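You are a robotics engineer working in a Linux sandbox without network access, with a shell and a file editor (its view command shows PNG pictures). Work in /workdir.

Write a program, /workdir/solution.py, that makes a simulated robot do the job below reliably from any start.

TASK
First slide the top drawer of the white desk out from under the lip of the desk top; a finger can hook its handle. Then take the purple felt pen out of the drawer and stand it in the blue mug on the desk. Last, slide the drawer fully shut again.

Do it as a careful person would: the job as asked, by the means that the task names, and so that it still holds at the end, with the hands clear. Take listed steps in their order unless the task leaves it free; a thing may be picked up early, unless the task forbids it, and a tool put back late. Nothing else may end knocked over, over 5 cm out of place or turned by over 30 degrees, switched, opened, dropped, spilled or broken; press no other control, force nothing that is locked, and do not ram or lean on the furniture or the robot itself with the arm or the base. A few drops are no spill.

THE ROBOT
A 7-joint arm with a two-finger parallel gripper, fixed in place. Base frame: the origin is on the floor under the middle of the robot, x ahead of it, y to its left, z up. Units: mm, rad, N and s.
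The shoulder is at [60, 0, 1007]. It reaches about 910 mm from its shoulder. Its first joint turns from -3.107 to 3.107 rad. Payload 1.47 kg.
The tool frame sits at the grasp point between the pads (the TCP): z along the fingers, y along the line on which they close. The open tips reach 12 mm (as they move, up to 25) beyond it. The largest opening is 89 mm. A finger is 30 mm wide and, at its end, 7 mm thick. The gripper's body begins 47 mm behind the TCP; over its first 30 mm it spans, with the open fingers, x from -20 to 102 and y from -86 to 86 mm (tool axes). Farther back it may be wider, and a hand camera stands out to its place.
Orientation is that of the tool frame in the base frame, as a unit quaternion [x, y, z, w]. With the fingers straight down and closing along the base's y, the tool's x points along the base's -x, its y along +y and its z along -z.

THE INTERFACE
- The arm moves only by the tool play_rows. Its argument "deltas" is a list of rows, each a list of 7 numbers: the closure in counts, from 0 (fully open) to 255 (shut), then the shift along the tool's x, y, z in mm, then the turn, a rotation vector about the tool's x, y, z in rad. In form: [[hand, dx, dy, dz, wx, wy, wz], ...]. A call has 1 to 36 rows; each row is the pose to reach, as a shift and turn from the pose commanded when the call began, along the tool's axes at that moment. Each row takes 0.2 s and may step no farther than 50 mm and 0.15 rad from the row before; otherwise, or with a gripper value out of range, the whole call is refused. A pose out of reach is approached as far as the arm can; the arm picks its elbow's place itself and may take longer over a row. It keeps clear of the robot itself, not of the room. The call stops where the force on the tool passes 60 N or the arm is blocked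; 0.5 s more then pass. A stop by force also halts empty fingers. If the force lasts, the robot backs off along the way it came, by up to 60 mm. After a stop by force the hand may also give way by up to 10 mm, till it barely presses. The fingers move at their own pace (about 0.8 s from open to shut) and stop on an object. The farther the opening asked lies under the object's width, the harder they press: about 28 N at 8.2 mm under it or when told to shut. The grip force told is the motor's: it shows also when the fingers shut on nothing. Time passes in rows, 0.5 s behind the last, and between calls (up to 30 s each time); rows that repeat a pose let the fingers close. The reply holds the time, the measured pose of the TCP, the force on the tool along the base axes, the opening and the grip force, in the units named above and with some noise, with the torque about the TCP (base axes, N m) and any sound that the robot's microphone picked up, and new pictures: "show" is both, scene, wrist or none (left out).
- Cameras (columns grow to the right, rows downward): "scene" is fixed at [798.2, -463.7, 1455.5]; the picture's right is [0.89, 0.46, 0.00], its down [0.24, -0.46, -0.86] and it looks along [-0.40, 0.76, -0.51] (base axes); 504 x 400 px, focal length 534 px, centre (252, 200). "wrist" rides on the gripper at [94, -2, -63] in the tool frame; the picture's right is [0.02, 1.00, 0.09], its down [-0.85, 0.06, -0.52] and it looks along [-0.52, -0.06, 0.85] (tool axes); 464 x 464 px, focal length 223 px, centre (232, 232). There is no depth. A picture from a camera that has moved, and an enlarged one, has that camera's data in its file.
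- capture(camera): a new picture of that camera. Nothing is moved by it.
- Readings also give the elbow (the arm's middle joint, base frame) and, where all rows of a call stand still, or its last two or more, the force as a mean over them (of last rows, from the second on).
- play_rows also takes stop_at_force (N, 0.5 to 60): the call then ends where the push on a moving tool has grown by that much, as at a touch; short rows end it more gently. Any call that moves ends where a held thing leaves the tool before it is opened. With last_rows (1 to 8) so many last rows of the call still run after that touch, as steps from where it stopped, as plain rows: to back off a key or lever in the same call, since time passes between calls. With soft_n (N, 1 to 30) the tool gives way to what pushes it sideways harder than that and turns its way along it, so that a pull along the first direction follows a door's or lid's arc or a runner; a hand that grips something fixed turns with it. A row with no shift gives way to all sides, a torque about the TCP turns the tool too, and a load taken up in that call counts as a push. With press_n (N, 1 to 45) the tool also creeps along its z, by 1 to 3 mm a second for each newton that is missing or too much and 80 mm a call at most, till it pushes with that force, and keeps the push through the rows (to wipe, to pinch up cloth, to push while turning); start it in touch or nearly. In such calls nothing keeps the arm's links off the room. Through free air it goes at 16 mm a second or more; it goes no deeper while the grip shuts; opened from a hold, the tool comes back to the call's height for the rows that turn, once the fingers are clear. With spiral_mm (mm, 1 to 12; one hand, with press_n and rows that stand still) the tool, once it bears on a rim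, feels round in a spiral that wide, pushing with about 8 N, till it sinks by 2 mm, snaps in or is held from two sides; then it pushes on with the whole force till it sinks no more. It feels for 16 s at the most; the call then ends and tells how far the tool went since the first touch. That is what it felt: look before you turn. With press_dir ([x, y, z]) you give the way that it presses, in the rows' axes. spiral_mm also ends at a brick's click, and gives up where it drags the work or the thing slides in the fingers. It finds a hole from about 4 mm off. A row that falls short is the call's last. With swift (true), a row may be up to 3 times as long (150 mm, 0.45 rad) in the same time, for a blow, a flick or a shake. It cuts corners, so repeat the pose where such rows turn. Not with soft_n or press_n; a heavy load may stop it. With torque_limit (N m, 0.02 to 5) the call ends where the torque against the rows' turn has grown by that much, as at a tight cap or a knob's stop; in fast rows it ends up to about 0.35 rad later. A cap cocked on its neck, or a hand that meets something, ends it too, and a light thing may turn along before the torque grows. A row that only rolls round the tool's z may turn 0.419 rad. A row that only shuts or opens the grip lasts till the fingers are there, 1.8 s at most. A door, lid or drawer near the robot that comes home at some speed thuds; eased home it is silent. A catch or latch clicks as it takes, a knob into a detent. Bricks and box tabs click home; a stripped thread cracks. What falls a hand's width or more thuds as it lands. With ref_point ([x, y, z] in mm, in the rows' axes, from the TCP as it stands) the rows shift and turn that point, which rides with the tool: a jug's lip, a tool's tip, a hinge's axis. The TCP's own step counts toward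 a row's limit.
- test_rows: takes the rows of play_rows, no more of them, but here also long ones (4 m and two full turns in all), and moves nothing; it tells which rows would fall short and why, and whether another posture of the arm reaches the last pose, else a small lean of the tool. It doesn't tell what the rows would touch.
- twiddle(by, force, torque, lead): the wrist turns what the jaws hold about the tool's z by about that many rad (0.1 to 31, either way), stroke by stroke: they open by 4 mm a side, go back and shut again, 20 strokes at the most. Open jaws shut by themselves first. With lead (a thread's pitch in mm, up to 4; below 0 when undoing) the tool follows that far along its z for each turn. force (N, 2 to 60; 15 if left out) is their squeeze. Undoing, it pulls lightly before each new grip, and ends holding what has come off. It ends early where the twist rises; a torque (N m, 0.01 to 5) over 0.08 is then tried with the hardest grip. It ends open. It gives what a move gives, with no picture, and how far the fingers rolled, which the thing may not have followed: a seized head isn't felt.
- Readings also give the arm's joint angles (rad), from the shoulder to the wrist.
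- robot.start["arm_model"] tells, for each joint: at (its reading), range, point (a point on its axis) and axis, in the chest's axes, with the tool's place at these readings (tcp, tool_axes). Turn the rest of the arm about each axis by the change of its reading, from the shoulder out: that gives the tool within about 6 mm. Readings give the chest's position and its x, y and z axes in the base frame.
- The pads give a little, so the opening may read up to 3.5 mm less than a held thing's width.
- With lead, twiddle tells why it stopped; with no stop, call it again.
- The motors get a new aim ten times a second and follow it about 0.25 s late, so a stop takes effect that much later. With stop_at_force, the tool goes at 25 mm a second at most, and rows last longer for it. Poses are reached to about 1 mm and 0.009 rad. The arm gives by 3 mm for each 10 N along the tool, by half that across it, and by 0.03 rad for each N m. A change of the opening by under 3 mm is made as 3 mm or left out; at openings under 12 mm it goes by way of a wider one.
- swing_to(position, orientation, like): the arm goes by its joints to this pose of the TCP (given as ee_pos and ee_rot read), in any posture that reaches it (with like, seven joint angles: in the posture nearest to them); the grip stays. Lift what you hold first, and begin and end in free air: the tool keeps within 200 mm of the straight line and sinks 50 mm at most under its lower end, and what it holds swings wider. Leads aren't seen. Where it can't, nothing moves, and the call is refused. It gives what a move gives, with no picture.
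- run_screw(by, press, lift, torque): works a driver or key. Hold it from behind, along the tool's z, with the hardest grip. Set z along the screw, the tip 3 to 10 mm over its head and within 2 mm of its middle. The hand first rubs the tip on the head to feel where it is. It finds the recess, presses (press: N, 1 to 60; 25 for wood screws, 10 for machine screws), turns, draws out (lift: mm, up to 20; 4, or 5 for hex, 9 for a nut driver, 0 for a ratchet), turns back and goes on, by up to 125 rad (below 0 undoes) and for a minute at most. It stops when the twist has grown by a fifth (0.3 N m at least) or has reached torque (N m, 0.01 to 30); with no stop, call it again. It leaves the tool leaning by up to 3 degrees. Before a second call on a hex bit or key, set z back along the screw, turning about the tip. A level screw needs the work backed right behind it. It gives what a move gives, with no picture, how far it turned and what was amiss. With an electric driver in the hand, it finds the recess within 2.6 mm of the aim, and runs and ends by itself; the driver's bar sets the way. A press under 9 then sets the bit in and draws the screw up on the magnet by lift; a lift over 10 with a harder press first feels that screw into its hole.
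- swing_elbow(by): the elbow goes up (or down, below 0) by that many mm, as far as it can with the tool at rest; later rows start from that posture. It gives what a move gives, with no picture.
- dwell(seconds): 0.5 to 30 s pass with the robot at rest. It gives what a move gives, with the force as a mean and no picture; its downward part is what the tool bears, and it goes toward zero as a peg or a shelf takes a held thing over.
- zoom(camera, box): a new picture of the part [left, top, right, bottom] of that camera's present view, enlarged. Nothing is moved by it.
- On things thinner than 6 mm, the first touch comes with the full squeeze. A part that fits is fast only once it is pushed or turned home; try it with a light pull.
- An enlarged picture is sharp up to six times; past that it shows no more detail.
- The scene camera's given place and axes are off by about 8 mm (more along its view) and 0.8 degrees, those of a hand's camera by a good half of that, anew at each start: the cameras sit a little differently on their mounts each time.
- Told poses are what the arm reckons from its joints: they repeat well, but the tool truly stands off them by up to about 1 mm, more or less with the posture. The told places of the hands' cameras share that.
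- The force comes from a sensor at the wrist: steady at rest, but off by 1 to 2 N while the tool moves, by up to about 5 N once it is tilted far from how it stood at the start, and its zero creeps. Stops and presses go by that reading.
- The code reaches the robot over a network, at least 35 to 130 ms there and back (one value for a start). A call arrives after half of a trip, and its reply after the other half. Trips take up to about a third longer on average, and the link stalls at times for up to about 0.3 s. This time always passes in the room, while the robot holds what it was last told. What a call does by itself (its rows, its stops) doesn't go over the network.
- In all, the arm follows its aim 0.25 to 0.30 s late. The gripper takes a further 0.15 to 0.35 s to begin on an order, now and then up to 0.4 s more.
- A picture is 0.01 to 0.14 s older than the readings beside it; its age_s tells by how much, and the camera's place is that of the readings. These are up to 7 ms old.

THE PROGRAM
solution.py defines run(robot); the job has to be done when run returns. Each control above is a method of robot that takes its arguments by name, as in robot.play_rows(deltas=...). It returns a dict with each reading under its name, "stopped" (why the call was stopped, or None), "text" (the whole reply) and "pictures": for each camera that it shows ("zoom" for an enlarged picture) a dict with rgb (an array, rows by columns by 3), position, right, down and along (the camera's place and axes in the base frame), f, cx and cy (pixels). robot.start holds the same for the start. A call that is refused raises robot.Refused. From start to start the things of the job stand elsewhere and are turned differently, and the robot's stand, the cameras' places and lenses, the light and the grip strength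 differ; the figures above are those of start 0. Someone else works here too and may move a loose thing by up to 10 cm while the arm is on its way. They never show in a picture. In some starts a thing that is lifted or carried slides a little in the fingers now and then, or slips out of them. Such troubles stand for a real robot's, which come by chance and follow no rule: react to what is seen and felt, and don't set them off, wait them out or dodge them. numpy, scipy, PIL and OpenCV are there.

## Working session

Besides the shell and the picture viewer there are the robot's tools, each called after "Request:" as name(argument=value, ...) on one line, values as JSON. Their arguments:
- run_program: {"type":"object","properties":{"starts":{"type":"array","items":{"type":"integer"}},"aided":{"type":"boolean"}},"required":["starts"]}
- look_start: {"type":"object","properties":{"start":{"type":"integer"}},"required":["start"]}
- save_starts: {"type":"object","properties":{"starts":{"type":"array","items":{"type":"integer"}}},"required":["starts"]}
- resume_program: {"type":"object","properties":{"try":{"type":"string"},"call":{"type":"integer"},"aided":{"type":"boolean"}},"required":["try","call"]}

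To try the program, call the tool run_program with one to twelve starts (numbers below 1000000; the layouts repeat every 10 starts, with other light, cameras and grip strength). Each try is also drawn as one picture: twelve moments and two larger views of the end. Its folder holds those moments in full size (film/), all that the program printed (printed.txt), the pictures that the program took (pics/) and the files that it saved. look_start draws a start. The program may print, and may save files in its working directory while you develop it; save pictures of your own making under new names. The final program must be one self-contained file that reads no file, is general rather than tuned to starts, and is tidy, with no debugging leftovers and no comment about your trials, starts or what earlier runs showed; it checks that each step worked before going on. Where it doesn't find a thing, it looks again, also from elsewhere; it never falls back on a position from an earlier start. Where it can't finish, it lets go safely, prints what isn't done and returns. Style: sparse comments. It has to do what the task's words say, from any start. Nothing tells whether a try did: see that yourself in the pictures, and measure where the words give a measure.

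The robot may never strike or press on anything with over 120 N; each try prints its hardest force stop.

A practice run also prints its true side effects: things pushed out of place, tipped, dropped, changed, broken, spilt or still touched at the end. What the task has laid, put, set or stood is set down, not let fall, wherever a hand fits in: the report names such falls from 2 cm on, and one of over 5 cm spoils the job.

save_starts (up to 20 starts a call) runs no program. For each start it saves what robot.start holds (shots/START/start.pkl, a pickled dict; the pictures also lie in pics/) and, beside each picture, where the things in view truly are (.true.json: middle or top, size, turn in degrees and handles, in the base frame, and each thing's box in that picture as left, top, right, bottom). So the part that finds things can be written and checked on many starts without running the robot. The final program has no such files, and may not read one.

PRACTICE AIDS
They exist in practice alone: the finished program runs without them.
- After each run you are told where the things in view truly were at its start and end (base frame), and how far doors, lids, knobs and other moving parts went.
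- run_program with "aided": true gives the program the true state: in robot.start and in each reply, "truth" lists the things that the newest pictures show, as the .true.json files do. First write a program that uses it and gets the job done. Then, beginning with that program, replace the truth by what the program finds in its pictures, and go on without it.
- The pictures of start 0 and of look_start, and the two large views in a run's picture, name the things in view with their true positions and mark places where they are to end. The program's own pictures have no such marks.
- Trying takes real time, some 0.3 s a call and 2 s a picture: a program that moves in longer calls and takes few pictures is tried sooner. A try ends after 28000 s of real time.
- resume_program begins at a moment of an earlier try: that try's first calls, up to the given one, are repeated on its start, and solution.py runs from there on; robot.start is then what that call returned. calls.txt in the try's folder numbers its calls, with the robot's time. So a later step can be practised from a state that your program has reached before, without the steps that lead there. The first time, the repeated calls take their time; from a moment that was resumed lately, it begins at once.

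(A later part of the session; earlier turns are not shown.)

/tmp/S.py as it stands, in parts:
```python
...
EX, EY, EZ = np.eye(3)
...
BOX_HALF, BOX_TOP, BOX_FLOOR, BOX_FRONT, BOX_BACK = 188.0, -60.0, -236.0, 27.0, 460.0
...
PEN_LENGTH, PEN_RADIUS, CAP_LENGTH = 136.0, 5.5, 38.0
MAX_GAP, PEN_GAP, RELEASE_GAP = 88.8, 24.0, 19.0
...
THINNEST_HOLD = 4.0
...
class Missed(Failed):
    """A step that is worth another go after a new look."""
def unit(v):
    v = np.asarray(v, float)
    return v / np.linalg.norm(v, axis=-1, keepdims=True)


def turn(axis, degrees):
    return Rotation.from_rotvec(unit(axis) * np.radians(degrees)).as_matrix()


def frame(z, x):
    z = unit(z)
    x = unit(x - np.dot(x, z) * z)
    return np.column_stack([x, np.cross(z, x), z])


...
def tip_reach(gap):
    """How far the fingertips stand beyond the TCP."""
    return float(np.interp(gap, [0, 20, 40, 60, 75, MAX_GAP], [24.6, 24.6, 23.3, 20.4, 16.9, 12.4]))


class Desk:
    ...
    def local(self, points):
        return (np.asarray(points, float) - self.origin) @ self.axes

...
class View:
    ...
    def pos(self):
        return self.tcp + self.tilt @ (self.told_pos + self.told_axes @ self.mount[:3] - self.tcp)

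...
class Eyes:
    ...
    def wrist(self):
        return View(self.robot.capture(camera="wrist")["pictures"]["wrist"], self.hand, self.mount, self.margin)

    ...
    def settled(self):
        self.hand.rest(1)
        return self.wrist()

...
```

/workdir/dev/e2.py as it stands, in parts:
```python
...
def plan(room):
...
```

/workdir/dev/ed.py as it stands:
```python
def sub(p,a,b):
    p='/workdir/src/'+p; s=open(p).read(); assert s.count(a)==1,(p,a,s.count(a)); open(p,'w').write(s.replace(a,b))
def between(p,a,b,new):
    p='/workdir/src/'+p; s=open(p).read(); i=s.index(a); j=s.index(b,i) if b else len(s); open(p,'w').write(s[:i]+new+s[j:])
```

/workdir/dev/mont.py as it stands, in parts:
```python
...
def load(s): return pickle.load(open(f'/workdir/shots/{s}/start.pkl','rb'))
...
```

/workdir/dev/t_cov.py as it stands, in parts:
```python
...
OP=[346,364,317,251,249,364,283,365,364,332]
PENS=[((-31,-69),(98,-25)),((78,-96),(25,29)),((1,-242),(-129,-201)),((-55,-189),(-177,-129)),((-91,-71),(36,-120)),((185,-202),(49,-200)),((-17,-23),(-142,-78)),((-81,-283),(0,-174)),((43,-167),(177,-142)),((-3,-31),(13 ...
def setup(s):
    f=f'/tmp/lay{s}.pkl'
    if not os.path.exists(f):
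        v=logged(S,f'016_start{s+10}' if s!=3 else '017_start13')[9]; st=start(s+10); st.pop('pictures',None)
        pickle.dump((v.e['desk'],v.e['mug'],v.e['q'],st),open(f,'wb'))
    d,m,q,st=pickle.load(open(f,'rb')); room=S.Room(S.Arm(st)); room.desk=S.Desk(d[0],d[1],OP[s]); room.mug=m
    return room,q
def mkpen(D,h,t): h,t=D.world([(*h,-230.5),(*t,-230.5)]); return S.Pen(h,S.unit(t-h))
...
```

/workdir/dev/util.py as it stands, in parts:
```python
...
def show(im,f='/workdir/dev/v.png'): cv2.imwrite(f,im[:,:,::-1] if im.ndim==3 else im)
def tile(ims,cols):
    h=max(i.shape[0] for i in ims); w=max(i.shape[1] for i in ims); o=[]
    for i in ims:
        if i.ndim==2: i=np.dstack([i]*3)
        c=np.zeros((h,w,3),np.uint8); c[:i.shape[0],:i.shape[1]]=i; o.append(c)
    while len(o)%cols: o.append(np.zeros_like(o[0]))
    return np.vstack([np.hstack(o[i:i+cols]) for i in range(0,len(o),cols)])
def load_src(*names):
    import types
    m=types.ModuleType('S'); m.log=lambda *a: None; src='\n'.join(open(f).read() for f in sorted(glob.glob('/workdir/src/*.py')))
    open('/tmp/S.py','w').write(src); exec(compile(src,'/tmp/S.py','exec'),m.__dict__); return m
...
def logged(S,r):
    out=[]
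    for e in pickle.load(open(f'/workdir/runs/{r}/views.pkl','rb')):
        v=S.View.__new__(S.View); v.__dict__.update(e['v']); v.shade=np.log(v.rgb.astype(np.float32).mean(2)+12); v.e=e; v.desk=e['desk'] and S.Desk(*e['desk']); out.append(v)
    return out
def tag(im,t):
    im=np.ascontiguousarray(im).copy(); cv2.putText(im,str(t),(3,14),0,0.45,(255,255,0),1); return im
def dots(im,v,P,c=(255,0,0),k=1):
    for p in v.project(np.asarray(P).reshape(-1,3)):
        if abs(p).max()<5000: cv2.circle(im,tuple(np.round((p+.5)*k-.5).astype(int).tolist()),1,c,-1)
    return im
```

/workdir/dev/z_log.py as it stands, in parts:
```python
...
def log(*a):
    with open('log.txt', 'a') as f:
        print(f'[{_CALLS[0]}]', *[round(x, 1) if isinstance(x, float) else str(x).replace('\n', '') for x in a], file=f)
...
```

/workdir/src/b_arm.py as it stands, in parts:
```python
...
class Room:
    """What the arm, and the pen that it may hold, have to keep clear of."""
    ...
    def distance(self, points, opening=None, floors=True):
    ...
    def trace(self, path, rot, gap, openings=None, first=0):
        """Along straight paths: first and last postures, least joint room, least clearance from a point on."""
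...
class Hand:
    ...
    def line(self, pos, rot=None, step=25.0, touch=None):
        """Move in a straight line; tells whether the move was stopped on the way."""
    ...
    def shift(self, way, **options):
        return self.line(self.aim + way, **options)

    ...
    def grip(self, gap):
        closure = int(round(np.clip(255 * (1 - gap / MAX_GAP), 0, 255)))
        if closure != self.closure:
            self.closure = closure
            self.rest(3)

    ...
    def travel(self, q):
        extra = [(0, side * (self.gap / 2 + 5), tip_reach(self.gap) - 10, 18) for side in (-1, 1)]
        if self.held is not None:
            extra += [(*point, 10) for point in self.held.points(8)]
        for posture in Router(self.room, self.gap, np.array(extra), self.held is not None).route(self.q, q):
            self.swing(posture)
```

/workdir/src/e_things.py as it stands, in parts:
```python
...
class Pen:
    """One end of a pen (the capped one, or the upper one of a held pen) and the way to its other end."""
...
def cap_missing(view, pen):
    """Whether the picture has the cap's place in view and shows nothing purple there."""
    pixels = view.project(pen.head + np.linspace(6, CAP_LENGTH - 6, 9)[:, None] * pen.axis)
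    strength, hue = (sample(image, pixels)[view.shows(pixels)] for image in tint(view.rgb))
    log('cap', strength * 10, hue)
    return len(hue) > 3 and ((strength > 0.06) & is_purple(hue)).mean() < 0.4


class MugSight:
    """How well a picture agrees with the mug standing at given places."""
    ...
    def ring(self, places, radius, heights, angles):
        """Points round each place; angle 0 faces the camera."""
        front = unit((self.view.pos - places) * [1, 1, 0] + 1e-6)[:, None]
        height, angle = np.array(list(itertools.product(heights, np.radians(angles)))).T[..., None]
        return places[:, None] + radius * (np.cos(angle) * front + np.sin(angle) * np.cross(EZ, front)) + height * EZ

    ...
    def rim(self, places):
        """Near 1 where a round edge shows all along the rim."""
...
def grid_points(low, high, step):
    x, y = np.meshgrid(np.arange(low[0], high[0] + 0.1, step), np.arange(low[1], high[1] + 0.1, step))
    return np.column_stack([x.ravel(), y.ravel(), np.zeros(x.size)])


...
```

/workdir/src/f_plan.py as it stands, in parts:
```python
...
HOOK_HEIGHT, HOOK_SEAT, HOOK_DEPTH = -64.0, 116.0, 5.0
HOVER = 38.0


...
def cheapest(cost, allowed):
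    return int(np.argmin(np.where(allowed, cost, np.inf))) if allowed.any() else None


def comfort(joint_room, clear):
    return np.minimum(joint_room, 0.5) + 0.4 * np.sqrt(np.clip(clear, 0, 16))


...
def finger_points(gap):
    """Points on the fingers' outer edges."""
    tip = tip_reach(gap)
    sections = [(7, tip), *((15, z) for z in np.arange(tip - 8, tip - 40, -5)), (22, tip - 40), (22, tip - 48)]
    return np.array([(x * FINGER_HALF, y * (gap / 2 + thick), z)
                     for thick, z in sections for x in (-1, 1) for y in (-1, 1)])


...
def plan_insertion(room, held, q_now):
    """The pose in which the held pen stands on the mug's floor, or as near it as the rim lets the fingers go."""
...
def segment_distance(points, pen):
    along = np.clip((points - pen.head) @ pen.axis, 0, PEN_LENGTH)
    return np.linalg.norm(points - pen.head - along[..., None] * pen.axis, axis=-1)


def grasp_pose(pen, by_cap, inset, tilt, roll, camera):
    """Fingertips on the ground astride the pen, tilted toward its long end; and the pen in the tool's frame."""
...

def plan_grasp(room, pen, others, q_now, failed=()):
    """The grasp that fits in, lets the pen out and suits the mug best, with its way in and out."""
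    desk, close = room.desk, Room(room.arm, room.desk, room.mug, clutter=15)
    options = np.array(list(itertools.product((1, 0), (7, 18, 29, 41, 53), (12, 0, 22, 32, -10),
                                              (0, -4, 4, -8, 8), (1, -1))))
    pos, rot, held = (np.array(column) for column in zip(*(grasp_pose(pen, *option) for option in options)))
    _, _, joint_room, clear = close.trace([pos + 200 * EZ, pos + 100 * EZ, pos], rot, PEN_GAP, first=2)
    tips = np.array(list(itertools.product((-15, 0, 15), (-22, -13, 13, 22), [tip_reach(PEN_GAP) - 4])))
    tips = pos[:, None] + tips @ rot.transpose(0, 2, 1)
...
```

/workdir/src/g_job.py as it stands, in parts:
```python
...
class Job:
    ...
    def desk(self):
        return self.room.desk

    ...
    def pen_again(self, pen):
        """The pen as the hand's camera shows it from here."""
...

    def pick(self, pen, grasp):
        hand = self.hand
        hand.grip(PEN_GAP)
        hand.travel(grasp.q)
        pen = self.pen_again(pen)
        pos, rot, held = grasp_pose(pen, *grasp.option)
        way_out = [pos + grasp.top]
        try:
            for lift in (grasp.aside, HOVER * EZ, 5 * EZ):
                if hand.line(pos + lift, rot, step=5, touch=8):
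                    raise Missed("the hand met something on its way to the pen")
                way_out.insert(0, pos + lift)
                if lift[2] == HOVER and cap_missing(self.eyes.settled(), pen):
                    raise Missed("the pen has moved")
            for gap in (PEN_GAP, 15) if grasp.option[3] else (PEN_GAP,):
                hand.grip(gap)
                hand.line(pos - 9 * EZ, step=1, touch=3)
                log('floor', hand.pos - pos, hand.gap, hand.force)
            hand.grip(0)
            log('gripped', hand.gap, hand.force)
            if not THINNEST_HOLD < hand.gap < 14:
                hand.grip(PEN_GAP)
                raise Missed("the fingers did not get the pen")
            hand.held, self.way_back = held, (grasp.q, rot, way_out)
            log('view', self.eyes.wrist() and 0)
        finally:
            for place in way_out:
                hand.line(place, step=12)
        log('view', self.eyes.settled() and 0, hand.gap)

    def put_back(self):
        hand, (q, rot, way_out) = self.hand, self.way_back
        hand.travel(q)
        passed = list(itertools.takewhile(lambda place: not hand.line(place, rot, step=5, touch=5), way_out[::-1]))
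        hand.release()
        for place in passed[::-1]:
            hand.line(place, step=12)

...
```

Request:
run_program(starts=[58302,654159,268853,778820,376951,724985,883388,684704,968127,55372,799936,945662])

```text
start 58302: the program ran to its end; ended at 178 s after 107 calls; force stops 0; side effects: none; picture: runs/021_start58302/film.png
truly, at the start (base frame, mm): top desk drawer middle [695.0, 257.0, 586.0], slid to 0.0 (shut 0.0, open 374.0); mug middle [667.0, 122.0, 804.0], turned -87.0 degrees
truly, at the end (base frame, mm): top desk drawer middle [695.0, 257.0, 586.0], slid to -0.0 (shut 0.0, open 374.0); felt pen middle [670.0, 149.0, 823.0], turned -106.0 degrees; mug middle [667.0, 123.0, 804.0], turned -87.0 degrees; packing tape roll middle [574.0, 292.0, 780.0], turned 89.0 degrees
truly, parts that move: top desk drawer slides from 0 (shut) to 374 (open) mm: 0 at the start, 0 to 317.2 on the way, -0 at the end; middle desk drawer slides from 0 (shut) to 374 (open) mm: 0 at the start, 0 to 0 on the way, 0 at the end

start 654159: the program ran to its end; ended at 189 s after 109 calls; force stops 0; side effects: none; picture: runs/021_start654159/film.png
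truly, at the start (base frame, mm): top desk drawer middle [695.0, -278.0, 591.0], slid to 0.0 (shut 0.0, open 374.0); mug middle [584.0, -407.0, 808.0], turned -36.0 degrees
truly, at the end (base frame, mm): top desk drawer middle [695.0, -278.0, 591.0], slid to -0.0 (shut 0.0, open 374.0); felt pen middle [579.0, -397.0, 828.0], turned 168.0 degrees; mug middle [584.0, -407.0, 808.0], turned -36.0 degrees; packing tape roll middle [590.0, -214.0, 785.0], turned -155.0 degrees; playing card pack middle [779.0, -331.0, 770.0], turned -131.0 degrees
truly, parts that move: top desk drawer slides from 0 (shut) to 374 (open) mm: 0 at the start, 0 to 331.1 on the way, -0 at the end; middle desk drawer slides from 0 (shut) to 374 (open) mm: 0 at the start, 0 to 0 on the way, 0 at the end; left chair armrest slides from -30 (shut) to 30 (open) mm: -0.1 at the start, -0.1 to -0.1 on the way, -0.1 at the end

start 268853: the program ran to its end; ended at 254 s after 140 calls; force stops 0; side effects: none; picture: runs/021_start268853/film.png
truly, at the start (base frame, mm): top desk drawer middle [249.0, 613.0, 581.0], slid to 70.4 (shut 0.0, open 374.0); felt pen middle [134.0, 523.0, 520.0], turned -25.0 degrees; mug middle [284.0, 663.0, 798.0], turned -117.0 degrees; packing tape roll middle [115.0, 598.0, 774.0], turned -69.0 degrees
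truly, at the end (base frame, mm): top desk drawer middle [248.0, 683.0, 581.0], slid to -0.0 (shut 0.0, open 374.0); felt pen middle [301.0, 685.0, 818.0], turned 3.0 degrees; mug middle [284.0, 663.0, 798.0], turned -117.0 degrees; packing tape roll middle [115.0, 598.0, 774.0], turned -69.0 degrees
truly, parts that move: top desk drawer slides from 0 (shut) to 374 (open) mm: 70.4 at the start, -0 to 251.3 on the way, -0 at the end

start 778820: the program ran to its end; ended at 180 s after 105 calls; force stops 0; side effects: none; picture: runs/021_start778820/film.png
truly, at the start (base frame, mm): top desk drawer middle [620.0, 552.0, 586.0], slid to 0.0 (shut 0.0, open 374.0); mug middle [722.0, 362.0, 804.0], turned 78.0 degrees
truly, at the end (base frame, mm): top desk drawer middle [620.0, 552.0, 586.0], slid to -0.0 (shut 0.0, open 374.0); felt pen middle [721.0, 353.0, 823.0], turned 76.0 degrees; mug middle [722.0, 362.0, 804.0], turned 78.0 degrees; packing tape roll middle [519.0, 595.0, 779.0], turned -172.0 degrees
truly, parts that move: top desk drawer slides from 0 (shut) to 374 (open) mm: 0 at the start, 0 to 345.4 on the way, -0 at the end; middle desk drawer slides from 0 (shut) to 374 (open) mm: 0 at the start, 0 to 0 on the way, 0 at the end; left chair armrest slides from -30 (shut) to 30 (open) mm: -0.1 at the start, -0.1 to -0.1 on the way, -0.1 at the end

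start 376951: the program ran to its end; ended at 195 s after 106 calls; force stops 0; side effects: none; picture: runs/021_start376951/film.png
truly, at the start (base frame, mm): top desk drawer middle [612.0, 515.0, 596.0], slid to 45.9 (shut 0.0, open 374.0); felt pen middle [747.0, 600.0, 536.0], turned -107.0 degrees; mug middle [671.0, 422.0, 814.0], turned 51.0 degrees
truly, at the end (base frame, mm): top desk drawer middle [641.0, 551.0, 596.0], slid to -0.0 (shut 0.0, open 374.0); felt pen middle [668.0, 415.0, 833.0], turned 16.0 degrees; mug middle [671.0, 422.0, 814.0], turned 51.0 degrees; packing tape roll middle [530.0, 592.0, 789.0], turned -127.0 degrees; playing card pack middle [708.0, 581.0, 775.0], turned -109.0 degrees
truly, parts that move: top desk drawer slides from 0 (shut) to 374 (open) mm: 45.9 at the start, -0 to 362.2 on the way, -0 at the end; left chair armrest slides from -30 (shut) to 30 (open) mm: -0.1 at the start, -0.1 to -0.1 on the way, -0.1 at the end; middle desk drawer slides from 0 (shut) to 374 (open) mm: 0 at the start, 0 to 0 on the way, 0 at the end

start 724985: the program ran to its end; ended at 216 s after 122 calls; force stops 0; side effects: none; picture: runs/021_start724985/film.png
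truly, at the start (base frame, mm): top desk drawer middle [507.0, 236.0, 583.0], slid to 36.4 (shut 0.0, open 374.0); mug middle [779.0, 403.0, 801.0], turned -23.0 degrees
truly, at the end (base frame, mm): top desk drawer middle [510.0, 272.0, 583.0], slid to -0.0 (shut 0.0, open 374.0); felt pen middle [787.0, 411.0, 828.0], turned -179.0 degrees; mug middle [779.0, 403.0, 801.0], turned -23.0 degrees; packing tape roll middle [452.0, 165.0, 776.0], turned -78.0 degrees; playing card pack middle [570.0, 374.0, 763.0], turned -106.0 degrees
truly, parts that move: top desk drawer slides from 0 (shut) to 374 (open) mm: 36.4 at the start, -0 to 363.8 on the way, -0 at the end; middle desk drawer slides from 0 (shut) to 374 (open) mm: 0 at the start, 0 to 0 on the way, 0 at the end; left chair armrest slides from -30 (shut) to 30 (open) mm: -0.1 at the start, -0.1 to -0.1 on the way, -0.1 at the end
Looking again: the pen slipped out of the fingers.

start 883388: the program ran to its end; ended at 182 s after 106 calls; force stops 0; side effects: none; picture: runs/021_start883388/film.png
truly, at the start (base frame, mm): top desk drawer middle [534.0, -105.0, 586.0], slid to 0.0 (shut 0.0, open 374.0); mug middle [820.0, -161.0, 804.0], turned 38.0 degrees; packing tape roll middle [469.0, -57.0, 780.0], turned -152.0 degrees; playing card pack middle [602.0, -5.0, 766.0], turned -109.0 degrees
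truly, at the end (base frame, mm): top desk drawer middle [534.0, -105.0, 586.0], slid to -0.0 (shut 0.0, open 374.0); felt pen middle [804.0, -182.0, 823.0], turned -77.0 degrees; mug middle [820.0, -161.0, 804.0], turned 38.0 degrees; packing tape roll middle [469.0, -57.0, 780.0], turned -152.0 degrees; playing card pack middle [602.0, -5.0, 766.0], turned -109.0 degrees
truly, parts that move: top desk drawer slides from 0 (shut) to 374 (open) mm: 0 at the start, 0 to 363.9 on the way, -0 at the end; middle desk drawer slides from 0 (shut) to 374 (open) mm: 0 at the start, 0 to 0 on the way, 0 at the end

start 684704: the program ran to its end; ended at 178 s after 104 calls; force stops 0; side effects: none; picture: runs/021_start684704/film.png
truly, at the start (base frame, mm): top desk drawer middle [707.0, 66.0, 594.0], slid to 30.2 (shut 0.0, open 374.0); felt pen middle [678.0, 91.0, 534.0], turned 76.0 degrees; mug middle [844.0, -130.0, 812.0], turned 52.0 degrees
truly, at the end (base frame, mm): 
truly, parts that move: top desk drawer slides from 0 (shut) to 374 (open) mm: 30.2 at the start, 30.2 to 249.9 on the way, 228.9 at the end; left chair armrest slides from -30 (shut) to 30 (open) mm: -0.1 at the start, -0.1 to -0.1 on the way, -0.1 at the end

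start 968127: the program ran to its end; ended at 176 s after 106 calls; force stops 0; side effects: none; picture: runs/021_start968127/film.png
truly, at the start (base frame, mm): top desk drawer middle [465.0, 476.0, 599.0], slid to 0.0 (shut 0.0, open 374.0); mug middle [661.0, 571.0, 816.0], turned -28.0 degrees
truly, at the end (base frame, mm): top desk drawer middle [465.0, 476.0, 599.0], slid to -0.0 (shut 0.0, open 374.0); felt pen middle [652.0, 603.0, 843.0], turned -104.0 degrees; mug middle [661.0, 572.0, 816.0], turned -28.0 degrees; packing tape roll middle [441.0, 397.0, 792.0], turned -90.0 degrees
truly, parts that move: top desk drawer slides from 0 (shut) to 374 (open) mm: 0 at the start, 0 to 364.9 on the way, -0 at the end; left chair armrest slides from -30 (shut) to 30 (open) mm: -0.1 at the start, -0.1 to -0.1 on the way, -0.1 at the end

start 55372: the program ran to its end; ended at 177 s after 104 calls; force stops 0; side effects: none; picture: runs/021_start55372/film.png
truly, at the start (base frame, mm): top desk drawer middle [695.0, 257.0, 586.0], slid to 0.0 (shut 0.0, open 374.0); mug middle [667.0, 122.0, 804.0], turned -87.0 degrees
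truly, at the end (base frame, mm): top desk drawer middle [695.0, 257.0, 586.0], slid to -0.0 (shut 0.0, open 374.0); felt pen middle [669.0, 150.0, 823.0], turned -118.0 degrees; mug middle [667.0, 123.0, 804.0], turned -87.0 degrees; packing tape roll middle [574.0, 292.0, 780.0], turned 89.0 degrees
truly, parts that move: top desk drawer slides from 0 (shut) to 374 (open) mm: 0 at the start, 0 to 317.2 on the way, -0 at the end; middle desk drawer slides from 0 (shut) to 374 (open) mm: 0 at the start, 0 to 0 on the way, 0 at the end; left chair armrest slides from -30 (shut) to 30 (open) mm: -0.1 at the start, -0.1 to -0.1 on the way, -0.1 at the end

start 799936: the program ran to its end; ended at 183 s after 108 calls; force stops 0; side effects: none; picture: runs/021_start799936/film.png
truly, at the start (base frame, mm): 
truly, at the end (base frame, mm): 
truly, parts that move: top desk drawer slides from 0 (shut) to 374 (open) mm: 50.8 at the start, 50.8 to 280.3 on the way, 269.7 at the end

start 945662: the program ran to its end; ended at 182 s after 104 calls; force stops 0; side effects: none; picture: runs/021_start945662/film.png
truly, at the start (base frame, mm): top desk drawer middle [695.0, 257.0, 586.0], slid to 0.0 (shut 0.0, open 374.0); mug middle [667.0, 122.0, 804.0], turned -87.0 degrees; packing tape roll middle [574.0, 292.0, 780.0], turned 89.0 degrees
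truly, at the end (base frame, mm): top desk drawer middle [695.0, 257.0, 586.0], slid to -0.0 (shut 0.0, open 374.0); felt pen middle [669.0, 150.0, 823.0], turned -117.0 degrees; mug middle [667.0, 122.0, 804.0], turned -87.0 degrees; packing tape roll middle [574.0, 292.0, 780.0], turned 89.0 degrees
truly, parts that move: top desk drawer slides from 0 (shut) to 374 (open) mm: 0 at the start, 0 to 316.4 on the way, -0 at the end; middle desk drawer slides from 0 (shut) to 374 (open) mm: 0 at the start, 0 to 0 on the way, 0 at the end; left chair armrest slides from -30 (shut) to 30 (open) mm: -0.1 at the start, -0.1 to -0.1 on the way, -0.1 at the end
```

```bash
cd /workdir && python dev/brief.py '021_*' | sed 's/; the commanded pose is now the measured one//' | cut -c1-620
```

```text
021_start268853 mug 292,680 7.9/5.7; desk z750.4 op70.5; seat T117; pull 256/6N; pen -55,-190 [1,29,0,8,-1]; again 2; fl 1.3; fl 0.8; g 11.6; mug 292,681 5.3/4.3; down FF -2.7; mug 292,681 5.1/4.5; down FF -2.5; shaft 10.0; measured -1.0
021_start376951 mug 660,410 7.9/5.4; desk z765.3 op46.1; seat T115; pull 368/28N; pen 77,-95 [1,18,12,0,1]; again 2; fl 2.0; g 11.2; mug 661,409 6.5/5.5; down FT 3.1; wall 5.5; shaft 10.0; SOUND heard: thud; measured -0.5
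021_start55372 mug 666,141 6.1/6.5; desk z756.3 op-0.0; seat T116; pull 322/3N; pen 2,-242 [0,18,0,0,1]; again 1; fl 0.8; g 11.2; mug 666,141 5.2/6.2; down FT 0.3; wall 6.5; shaft 10.0; measured -1.0
021_start58302 mug 667,140 6.8/5.9; desk z756.2 op0.0; seat T116; pull 323/20N; pen 1,-242 [0,29,12,-4,1]; again 1; fl 0.9; fl 0.6; g 11.2; mug 667,141 5.9/6.2; down FT 3.5; wall 7.0; shaft 10.0; measured 0.5
021_start654159 mug 570,-397 8.2/5.0; desk z760.1 op-0.1; seat T116; pull 337/4N; pen -4,-31 [0,29,12,-4,1]; again 2; fl 1.5; fl 1.3; g 11.2; mug 569,-397 7.4/5.3; down FT 4.3; wall 6.6; shaft 10.0; measured -1.0
021_start684704 mug 837,-145 8.0/4.3; desk z763.7 op30.3; seat T116; pull 256/7N; pen -92,-73 [0,7,12,0,1]; again 2; fl 1.7; g 11.2; mug 834,-145 6.3/5.8; down FT 2.2; wall 8.0; shaft 10.0; measured 0.0
021_start724985 mug 765,414 8.1/4.2; desk z752.6 op36.7; seat T116; pull 370/0N; pen 184,-200 [0,7,22,0,1]; again 1; fl 1.5; g 11.2; STOPPED stopped in row 3: the held thing left the tool; pen 180,-201 [0,7,12,0,-1]; again 2; fl 1.5; g 11.2; mug 763,412 6.7/5.8; down FT 1.8; shaft 10.0; measured 0.0
021_start778820 mug 721,348 7.8/5.7; desk z755.9 op0.0; seat T116; pull 351/3N; pen -31,-69 [1,7,12,0,1]; again 1; fl 1.3; g 11.2; mug 719,346 5.3/5.9; down FT 1.4; wall 4.5; shaft 10.0; SOUND heard: thud; measured 0.0
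021_start799936 mug 790,-423 8.3/3.5; desk z750.4 op50.8; seat T115; pull 287/27N; pen -16,-21 [1,18,0,-8,-1]; again 2; fl 0.6; fl 0.1; g 11.8; mug 787,-424 6.7/5.6; down FT -0.4; shaft 10.0; measured 0.5
021_start883388 mug 808,-171 7.6/4.8; desk z755.7 op0.6; seat T116; pull 370/3N; pen 43,-168 [1,7,12,0,1]; again 1; fl 2.0; g 11.2; mug 808,-172 7.3/5.0; down FT 0.8; wall 8.2; shaft 9.9; measured 0.0
021_start945662 mug 667,142 7.9/6.2; desk z756.7 op0.3; seat T117; pull 322/5N; pen 2,-242 [0,18,0,0,1]; again 1; fl 0.8; g 11.2; mug 666,140 6.5/5.6; down FT 1.4; wall 5.6; shaft 10.0; measured -0.5
021_start968127 mug 646,583 7.7/3.5; desk z768.8 op-0.0; seat T116; pull 371/3N; pen -81,-283 [0,7,12,0,-1]; again 1; fl 1.2; g 11.2; mug 647,581 7.3/5.2; down FT 2.0; shaft 8.6; measured -0.5
```

```bash
cd /workdir && cat > dev/t_in.py <<'E'
from util import *
S=load_src(); ims=[]; np.set_printoptions(precision=2,suppress=True)
for r in [r for a in sys.argv[1:] for r in sorted(glob.glob('/workdir/runs/'+a))]:
    V=logged(S,r.split('/')[-1])
    for v in V:
        if 'lower_into_mug' in v.e['by'] and v.pos[2]>v.tcp[2]:
            m=v.e['mug']; s=S.MugSight(v,v.desk); G=S.grid_points((-60,-60),(60,60),1.5); rim=s.rim(m+G); d=np.linalg.norm(G,axis=1)
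            print(r[-12:],v.e['call'],'near',rim[d<6].max().round(2),G[np.argmax(rim)][:2],'far',rim[d>15].max().round(2))
            ims.append(dots(tag(v.rgb,r[-6:]+' '+str(v.e['call'])),v,s.ring(m[None],39,[95],range(0,360,15)),(255,0,0)))
show(cv2.resize(tile(ims[:12],4),None,fx=.75,fy=.75,interpolation=cv2.INTER_AREA))
E
python dev/t_in.py '021_*' '017_start66018'
```

```text
_start268853 96 near 0.14 [-27.  60.] far 0.39
_start268853 100 near 0.44 [ 1.5 -7.5] far 0.37
_start268853 109 near 0.18 [-31.5  60. ] far 0.31
_start268853 113 near 0.44 [ 3.  -7.5] far 0.4
_start724985 92 near 0.18 [-57.   58.5] far 0.4
_start724985 96 near 0.27 [-60.   52.5] far 0.37
_start799936 76 near 0.0 [55.5 51. ] far 0.31
_start799936 80 near 0.29 [-4.5 -6. ] far 0.26
_start968127 76 near 0.33 [-3.  9.] far 0.25
_start968127 80 near 0.17 [ 21.  -31.5] far 0.4
7_start66018 76 near 0.21 [ 6. -6.] far 0.27
7_start66018 80 near 0.17 [ 3. 57.] far 0.37
```

View /workdir/dev/v.png

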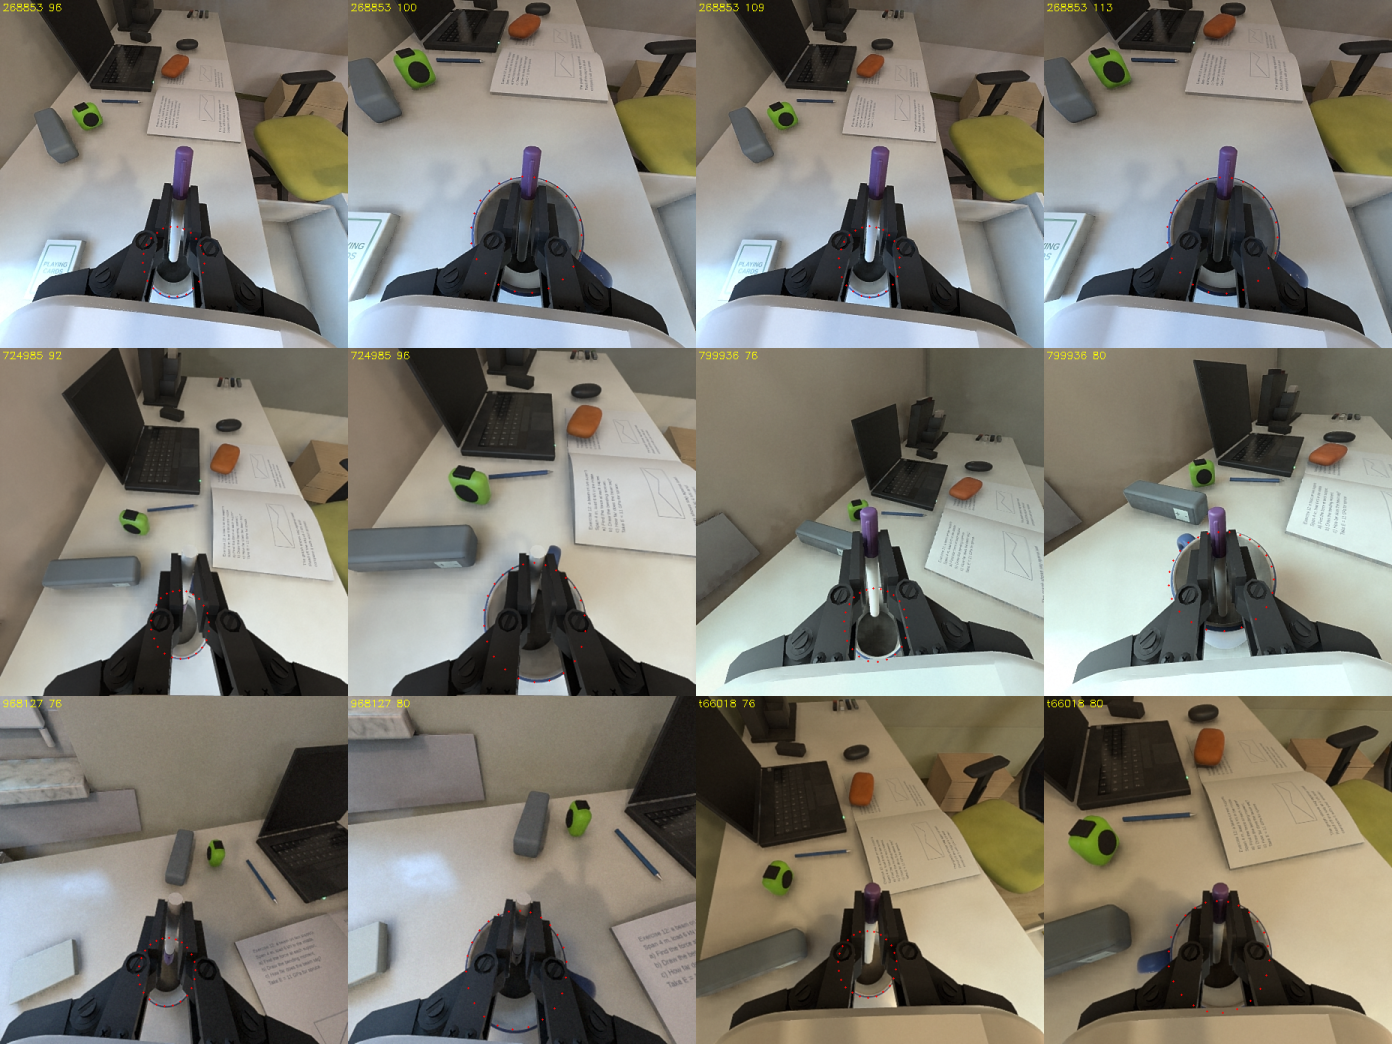

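```bash
cd /workdir/dev && python - <<'E'
from ed import *
between('f_plan.py','def plan_grasp',None,'''def crowding(points, others):
    """For each set of points, how far it cuts into the room round the other pens."""
    return sum(np.maximum(PEN_RADIUS + 6 - segment_distance(points, other).min(1), 0) for other in others)


def plan_way_in(room, pos, rot, gap, cost, load):
    """The best of these poses on the ground with a way to it from above. `load`: points that come out with each."""
    fitting = np.argsort(cost)[:min(60, np.isfinite(cost).sum())]
    if not len(fitting):
        return None
    x, y, z = room.desk.local(load[fitting[0]]).T
    in_drawer, covered = z.max() < BOX_TOP, max(y.max() + 25, 0)
    sidesteps = itertools.product((0, -40 * np.sign(x.mean())), np.array([0, -35, -80, 35]) - covered, [HOVER + 25])
    sidesteps = np.array(list(sidesteps) if in_drawer else [(0, 0, HOVER + 25)]) @ room.desk.axes.T
    index, aside = np.repeat(fitting, len(sidesteps)), np.tile(sidesteps, (len(fitting), 1))
    top = aside + (205 if in_drawer else 70) * EZ
    lifts = [*np.linspace(top, aside, 11), *np.linspace(aside, [HOVER * EZ] * len(aside), 5)[1:]]
    path = [pos[index] + lift for lift in (*lifts, HOVER / 2 * EZ, 0)]
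    q, _, joint_room, clear = room.trace(path, rot[index], gap)
    load_clear = np.array([room.distance(load[index] + lift[:, None], floors=False).min(1) for lift in lifts])
    wide = np.minimum(room.trace(path[:11:2], rot[index], gap)[3], load_clear[:11].min(0))
    detour = np.linalg.norm(aside[:, :2], axis=1)
    best = cheapest(cost[index] - comfort(joint_room, clear) / 2 - np.minimum(wide, 35) / 100 + detour / 1500,
                    (joint_room > 0.08) & (clear > 1) & (load_clear.min(0) > np.minimum(18, load_clear[-1] - 1)))
    if best is None:
        return None
    return SimpleNamespace(index=index[best], q=q[best], aside=aside[best], top=top[best], clear=clear[best])


def plan_grasp(room, pen, others, q_now, failed=()):
    """The grasp that fits in, lets the pen out and suits the mug best; after a failure, another and firmer one."""
    close = Room(room.arm, room.desk, room.mug, clutter=15)
    options = np.array(list(itertools.product((1, 0), (7, 18, 29, 41, 53), (12, 0, 22, 32, -10),
                                              (0, -4, 4, -8, 8), (1, -1))))
    pos, rot, held = (np.array(column) for column in zip(*(grasp_pose(pen, *option) for option in options)))
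    _, _, joint_room, clear = close.trace([pos + 200 * EZ, pos + 100 * EZ, pos], rot, PEN_GAP, first=2)
    tips = np.array(list(itertools.product((-15, 0, 15), (-22, -13, 13, 22), [tip_reach(PEN_GAP) - 4])))
    by_cap, inset, tilt, roll, camera = options.T
    cost = 0.25 * (1 - by_cap) + abs(tilt - 12) / 60 + (roll / 9) ** 2 + 0.3 * (camera < 0)
    cost += crowding(pos[:, None] + tips @ rot.transpose(0, 2, 1), others) / 6 - comfort(joint_room, clear) / 2
    for option in failed:
        likeness = np.exp(-(((options - option) / [0.3, 25, 15, 8, 0.5]) ** 2).sum(1))
        cost += 0.6 * likeness + abs(tilt) / 80 + abs(roll) / 40
    cost[(joint_room < 0.08) | (clear < 1)] = np.inf
    to_mug = {}
    for i in np.flatnonzero(np.isfinite(cost)):
        key = (inset[i], tilt[i], camera[i])
        if key not in to_mug:
            to_mug[key] = plan_insertion(room, held[i], q_now)
        cost[i] += np.inf if to_mug[key] is None else to_mug[key].cost
    grasp = plan_way_in(close, pos, rot, PEN_GAP, cost, np.tile(pen.points(8), (len(pos), 1, 1)))
    if grasp:
        grasp.option = options[grasp.index]
    return grasp


def plan_rake(room, pen, others):
    """Shut fingers that go down behind a pen and draw it away from the walls, the desk top's lip or the mug."""
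    close, points = Room(room.arm, room.desk, room.mug, clutter=0), finger_points(0)

    def cramp(shifts):
        places = pen.points(3) + shifts + np.array([60, 225])[:, None, None] * EZ
        return np.linalg.norm(np.maximum(100 - close.distance(places, floors=False).min(0), 0)
                              + np.maximum(close.desk.local(places[0])[:, 1], 0) * (pen.head[2] < room.mug[2]))

    rot, pos, ways, cost = [], [], [], []
    for side, (place, shares) in itertools.product((1, -1), ((1, (1, 0.5, 0)), (3, (1, 1, 1)), (5, (0, 0.5, 1)))):
        way, touch = side * np.cross(EZ, pen.axis), pen.points(7)[place]
        shifts = RAKE_STROKE * np.outer(shares, way)
        gain = cramp(0) - cramp(shifts)
        swept = np.linspace(pen.points(9), np.linspace(*(pen.points(2) + shifts[::2]), 9), 6).reshape(1, -1, 3)
        for behind, lean, tilt, flip in itertools.product((12, 4), (0, 15, 26, 34, 42), (0, -20, 20), (1, -1)):
            axes = turn(np.cross(EZ, way), lean) @ turn(way, tilt) @ frame(-EZ, flip * pen.axis)
            offsets = points[:4] @ axes.T
            lowest = offsets[offsets[:, 2] < offsets[:, 2].min() + 1].mean(0)
            rot.append(axes)
            pos.append(touch - (behind + lean / 8) * way - PEN_RADIUS * EZ - lowest)
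            ways.append(RAKE_STROKE * way)
            cost.append(np.inf if gain < 8 else
                        lean / 60 + abs(tilt) / 40 - behind / 25 - gain / 40 + np.sum(crowding(swept, others)) / 20)
    rot, pos, ways = np.array(rot), np.array(pos), np.array(ways)
    _, _, joint_room, clear = close.trace([pos + 200 * EZ, pos + 100 * EZ, pos, pos + ways], rot, 0, first=2)
    fingers = pos[:, None] + points @ rot.transpose(0, 2, 1)
    fits = (joint_room > 0.08) & (clear > 1) & (close.distance(fingers + 8 * EZ, floors=False).min(1) > 1.5)
    rake = plan_way_in(close, pos, rot, 0, np.where(fits, cost - comfort(joint_room, clear) / 2, np.inf), fingers)
    if rake:
        rake.pos, rake.rot, rake.way = pos[rake.index], rot[rake.index], ways[rake.index]
    return rake
''')
sub('f_plan.py','HOVER = 38.0\n','HOVER, RAKE_STROKE = 38.0, 55.0\n')
E
cat >> t_cov.py <<'E'
E
cat > t_rake.py <<'E'
from t_cov import *
def rcase(i):
    rng=np.random.default_rng(i); s=i%10; room,q=setup(s); D=room.desk
    while True:
        h,t=np.array(PENS[s],float); c=(h+t)/2; a=rng.uniform(0,2*np.pi); c2=c+rng.uniform(30,100)*np.array([np.cos(a),np.sin(a)])
        R=S.turn(S.EZ,rng.uniform(-30,30))[:2,:2]; h,t=c2+R@(h-c),c2+R@(t-c)
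        if max(abs(h[0]),abs(t[0]))<182 and min(h[1],t[1])>33-OP[s] and max(h[1],t[1])<454-OP[s]: break
    pen=mkpen(D,h,t); out=[f'L{s} {h.round()} {t.round()} front {27-OP[s]}']; n=0
    for k in range(5):
        g=S.plan_grasp(room,pen,[],q)
        if g: out.append(f'grasp {g.option}'); break
        t0=time.time(); r=S.plan_rake(room,pen,[])
        if not r: out.append('STUCK'); break
        tip=r.pos+r.rot[:,2]*24.6; u=(tip-pen.head)@pen.axis; sh=(1,0) if u<45 else (0,1) if u>91 else (1,1)
        e=pen.points(2)+np.outer(sh,r.way*0.85); pen=S.Pen(e[0],S.unit(e[1]-e[0])); n+=1
        out.append(f'rake u{u:.0f} {(r.way@D.axes)[:2].round()} lean{np.degrees(np.arccos(-r.rot[2,2])):.0f} c{r.clear:.0f}')
    return n,bool(g),'; '.join(out)
if __name__=='__main__':
    ids=eval(sys.argv[1])
    with Pool(2) as P: R=P.map(rcase,ids,1)
    for i,(n,ok,t) in zip(ids,R):
        if n or not ok: print(i,t)
    print('direct',sum(ok and not n for n,ok,_ in R),'raked',sum(ok and n>0 for n,ok,_ in R),'of',len(R))
E
export OMP_NUM_THREADS=1 OPENBLAS_NUM_THREADS=1; python t_cov.py own | awk 'NR%2==1'; time python t_rake.py 'range(80)'
```

```text
(0, (-31, -69), (98, -25)) (([1, 7, 12, 0, 1], 17.2, 0), 7.1)
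(1, (78, -96), (25, 29)) (([1, 18, 12, 0, 1], 25.6, 0), 6.6)
(2, (1, -242), (-129, -201)) (([0, 18, 0, 0, 1], 15.2, 0), 5.1)
(3, (-55, -189), (-177, -129)) (([1, 29, 0, 8, -1], 4.1, 6), 2.4)
(4, (-91, -71), (36, -120)) (([0, 7, 12, 0, 1], 20.5, 0), 7.2)
(5, (185, -202), (49, -200)) (([0, 7, 22, 0, 1], 30.6, 0), 6.1)
(6, (-17, -23), (-142, -78)) (([1, 18, 0, -8, -1], 4.4, 0), 3.8)
(7, (-81, -283), (0, -174)) (([0, 7, 12, 0, -1], 30.9, 0), 7.1)
(8, (43, -167), (177, -142)) (([1, 7, 12, 0, 1], 30.9, 0), 6.3)
(9, (-3, -31), (130, -62)) (([0, 29, 12, -4, 1], 15.0, 0), 6.1)
20 L0 [-46.  19.] [90. 10.] front -319; rake u68 [ -4. -55.] lean34 c14; grasp [ 0  7 22 -4  1]
30 L0 [-29.  19.] [107.   6.] front -319; rake u68 [ -5. -55.] lean34 c14; grasp [ 0 29 22 -4  1]
42 L2 [  -9. -243.] [-143. -269.] front -290; rake u68 [-11.  54.] lean34 c11; grasp [ 1  7 12  0 -1]
70 L0 [-93.  -2.] [42. 18.] front -319; rake u68 [  8. -54.] lean34 c14; grasp [ 1 18 22  4  1]
73 L3 [ -23. -199.] [-158. -186.] front -224; STUCK
75 L5 [ 145. -272.] [  13. -305.] front -337; rake u68 [-14.  53.] lean34 c14; grasp [ 0  7 12  0  1]
direct 74 raked 5 of 80
real	4m13.850s
user	8m11.317s
sys	0m3.124s
```

```bash
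cd /workdir/dev && python - <<'E'
from ed import *
sub('f_plan.py','(0, 15, 26, 34, 42)','(0, 15, 24, 30, 36, 42)')
between('g_job.py','    def pick(','    def put_back','''    @contextlib.contextmanager
    def hand_down(self, pen, plan, pos, rot):
        """Bring the fingertips to just above the ground, and afterwards out again by the same way."""
        hand, way_out = self.hand, [pos + plan.top]
        self.way_back = plan.q, rot, way_out
        try:
            for lift in (plan.aside, HOVER * EZ, 5 * EZ):
                if hand.line(pos + lift, rot, step=5, touch=8):
                    raise Missed("the hand met something on its way to the pen")
                way_out.insert(0, pos + lift)
                if lift[2] == HOVER and cap_missing(self.eyes.settled(), pen):
                    raise Missed("the pen has moved")
            yield
        finally:
            for place in way_out:
                hand.line(place, step=12)

    def rake(self, pen, rake):
        hand = self.hand
        hand.grip(0)
        hand.travel(rake.q)
        with self.hand_down(self.pen_again(pen), rake, rake.pos, rake.rot):
            hand.line(rake.pos - 9 * EZ, step=1, touch=3)
            log('floor', hand.pos - rake.pos, hand.gap, hand.force)
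            hand.line(hand.pos + 1.5 * EZ)
            hand.shift(rake.way, step=3, touch=5)
            log('raked', hand.pos - rake.pos, self.eyes.settled() and 0)

    def pick(self, pen, grasp):
        hand = self.hand
        hand.grip(PEN_GAP)
        hand.travel(grasp.q)
        pen = self.pen_again(pen)
        pos, rot, held = grasp_pose(pen, *grasp.option)
        with self.hand_down(pen, grasp, pos, rot):
            for gap in (PEN_GAP, 15) if grasp.option[3] else (PEN_GAP,):
                hand.grip(gap)
                hand.line(pos - 9 * EZ, step=1, touch=3)
                log('floor', hand.pos - pos, hand.gap, hand.force)
            hand.grip(0)
            log('gripped', hand.gap, hand.force)
            if not THINNEST_HOLD < hand.gap < 14:
                hand.grip(PEN_GAP)
                raise Missed("the fingers did not get the pen")
            hand.held = held
            log('view', self.eyes.wrist() and 0)
        log('view', self.eyes.settled() and 0, hand.gap)

''')
E
grep -n "STOPPED" -A3 ../runs/021_start724985/log.txt | cut -c1-200; sed -n '60,70p' ../runs/021_start724985/calls.txt
```

```text
38:[63] STOPPED stopped in row 3: the held thing left the tool; the commanded pose is now the measured one
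39-[66] pen [[ 180.  -200.9 -230.5] [  44.  -199.5 -230.5]] namespace(option=array([ 0,  7, 12,  0, -1]), q=array([-0.3,  0.1, -0. ,  2.5,  0.1,  0.3,  2.8]), aside=array([-42.7, -31.6,  63. ]), top=a
40-[70] again [[ 1.9 -0.3  0. ] [ 1.9 -0.1  0. ]]
41-[75] cap [2.8 2.8 2.9 3.  3.1 3.1 2.7 1.6 0.8] [60.8 60.7 60.7 61.1 61.6 61.8 63.  69.6 95.7]
60 105.5 s play_rows
61 105.6 s capture
62 106.4 s play_rows
63 107.6 s play_rows
64 109.7 s swing_to
65 110.5 s play_rows
66 110.6 s capture
67 119.0 s play_rows
68 122.7 s swing_to
69 123.6 s play_rows
70 123.6 s capture
```

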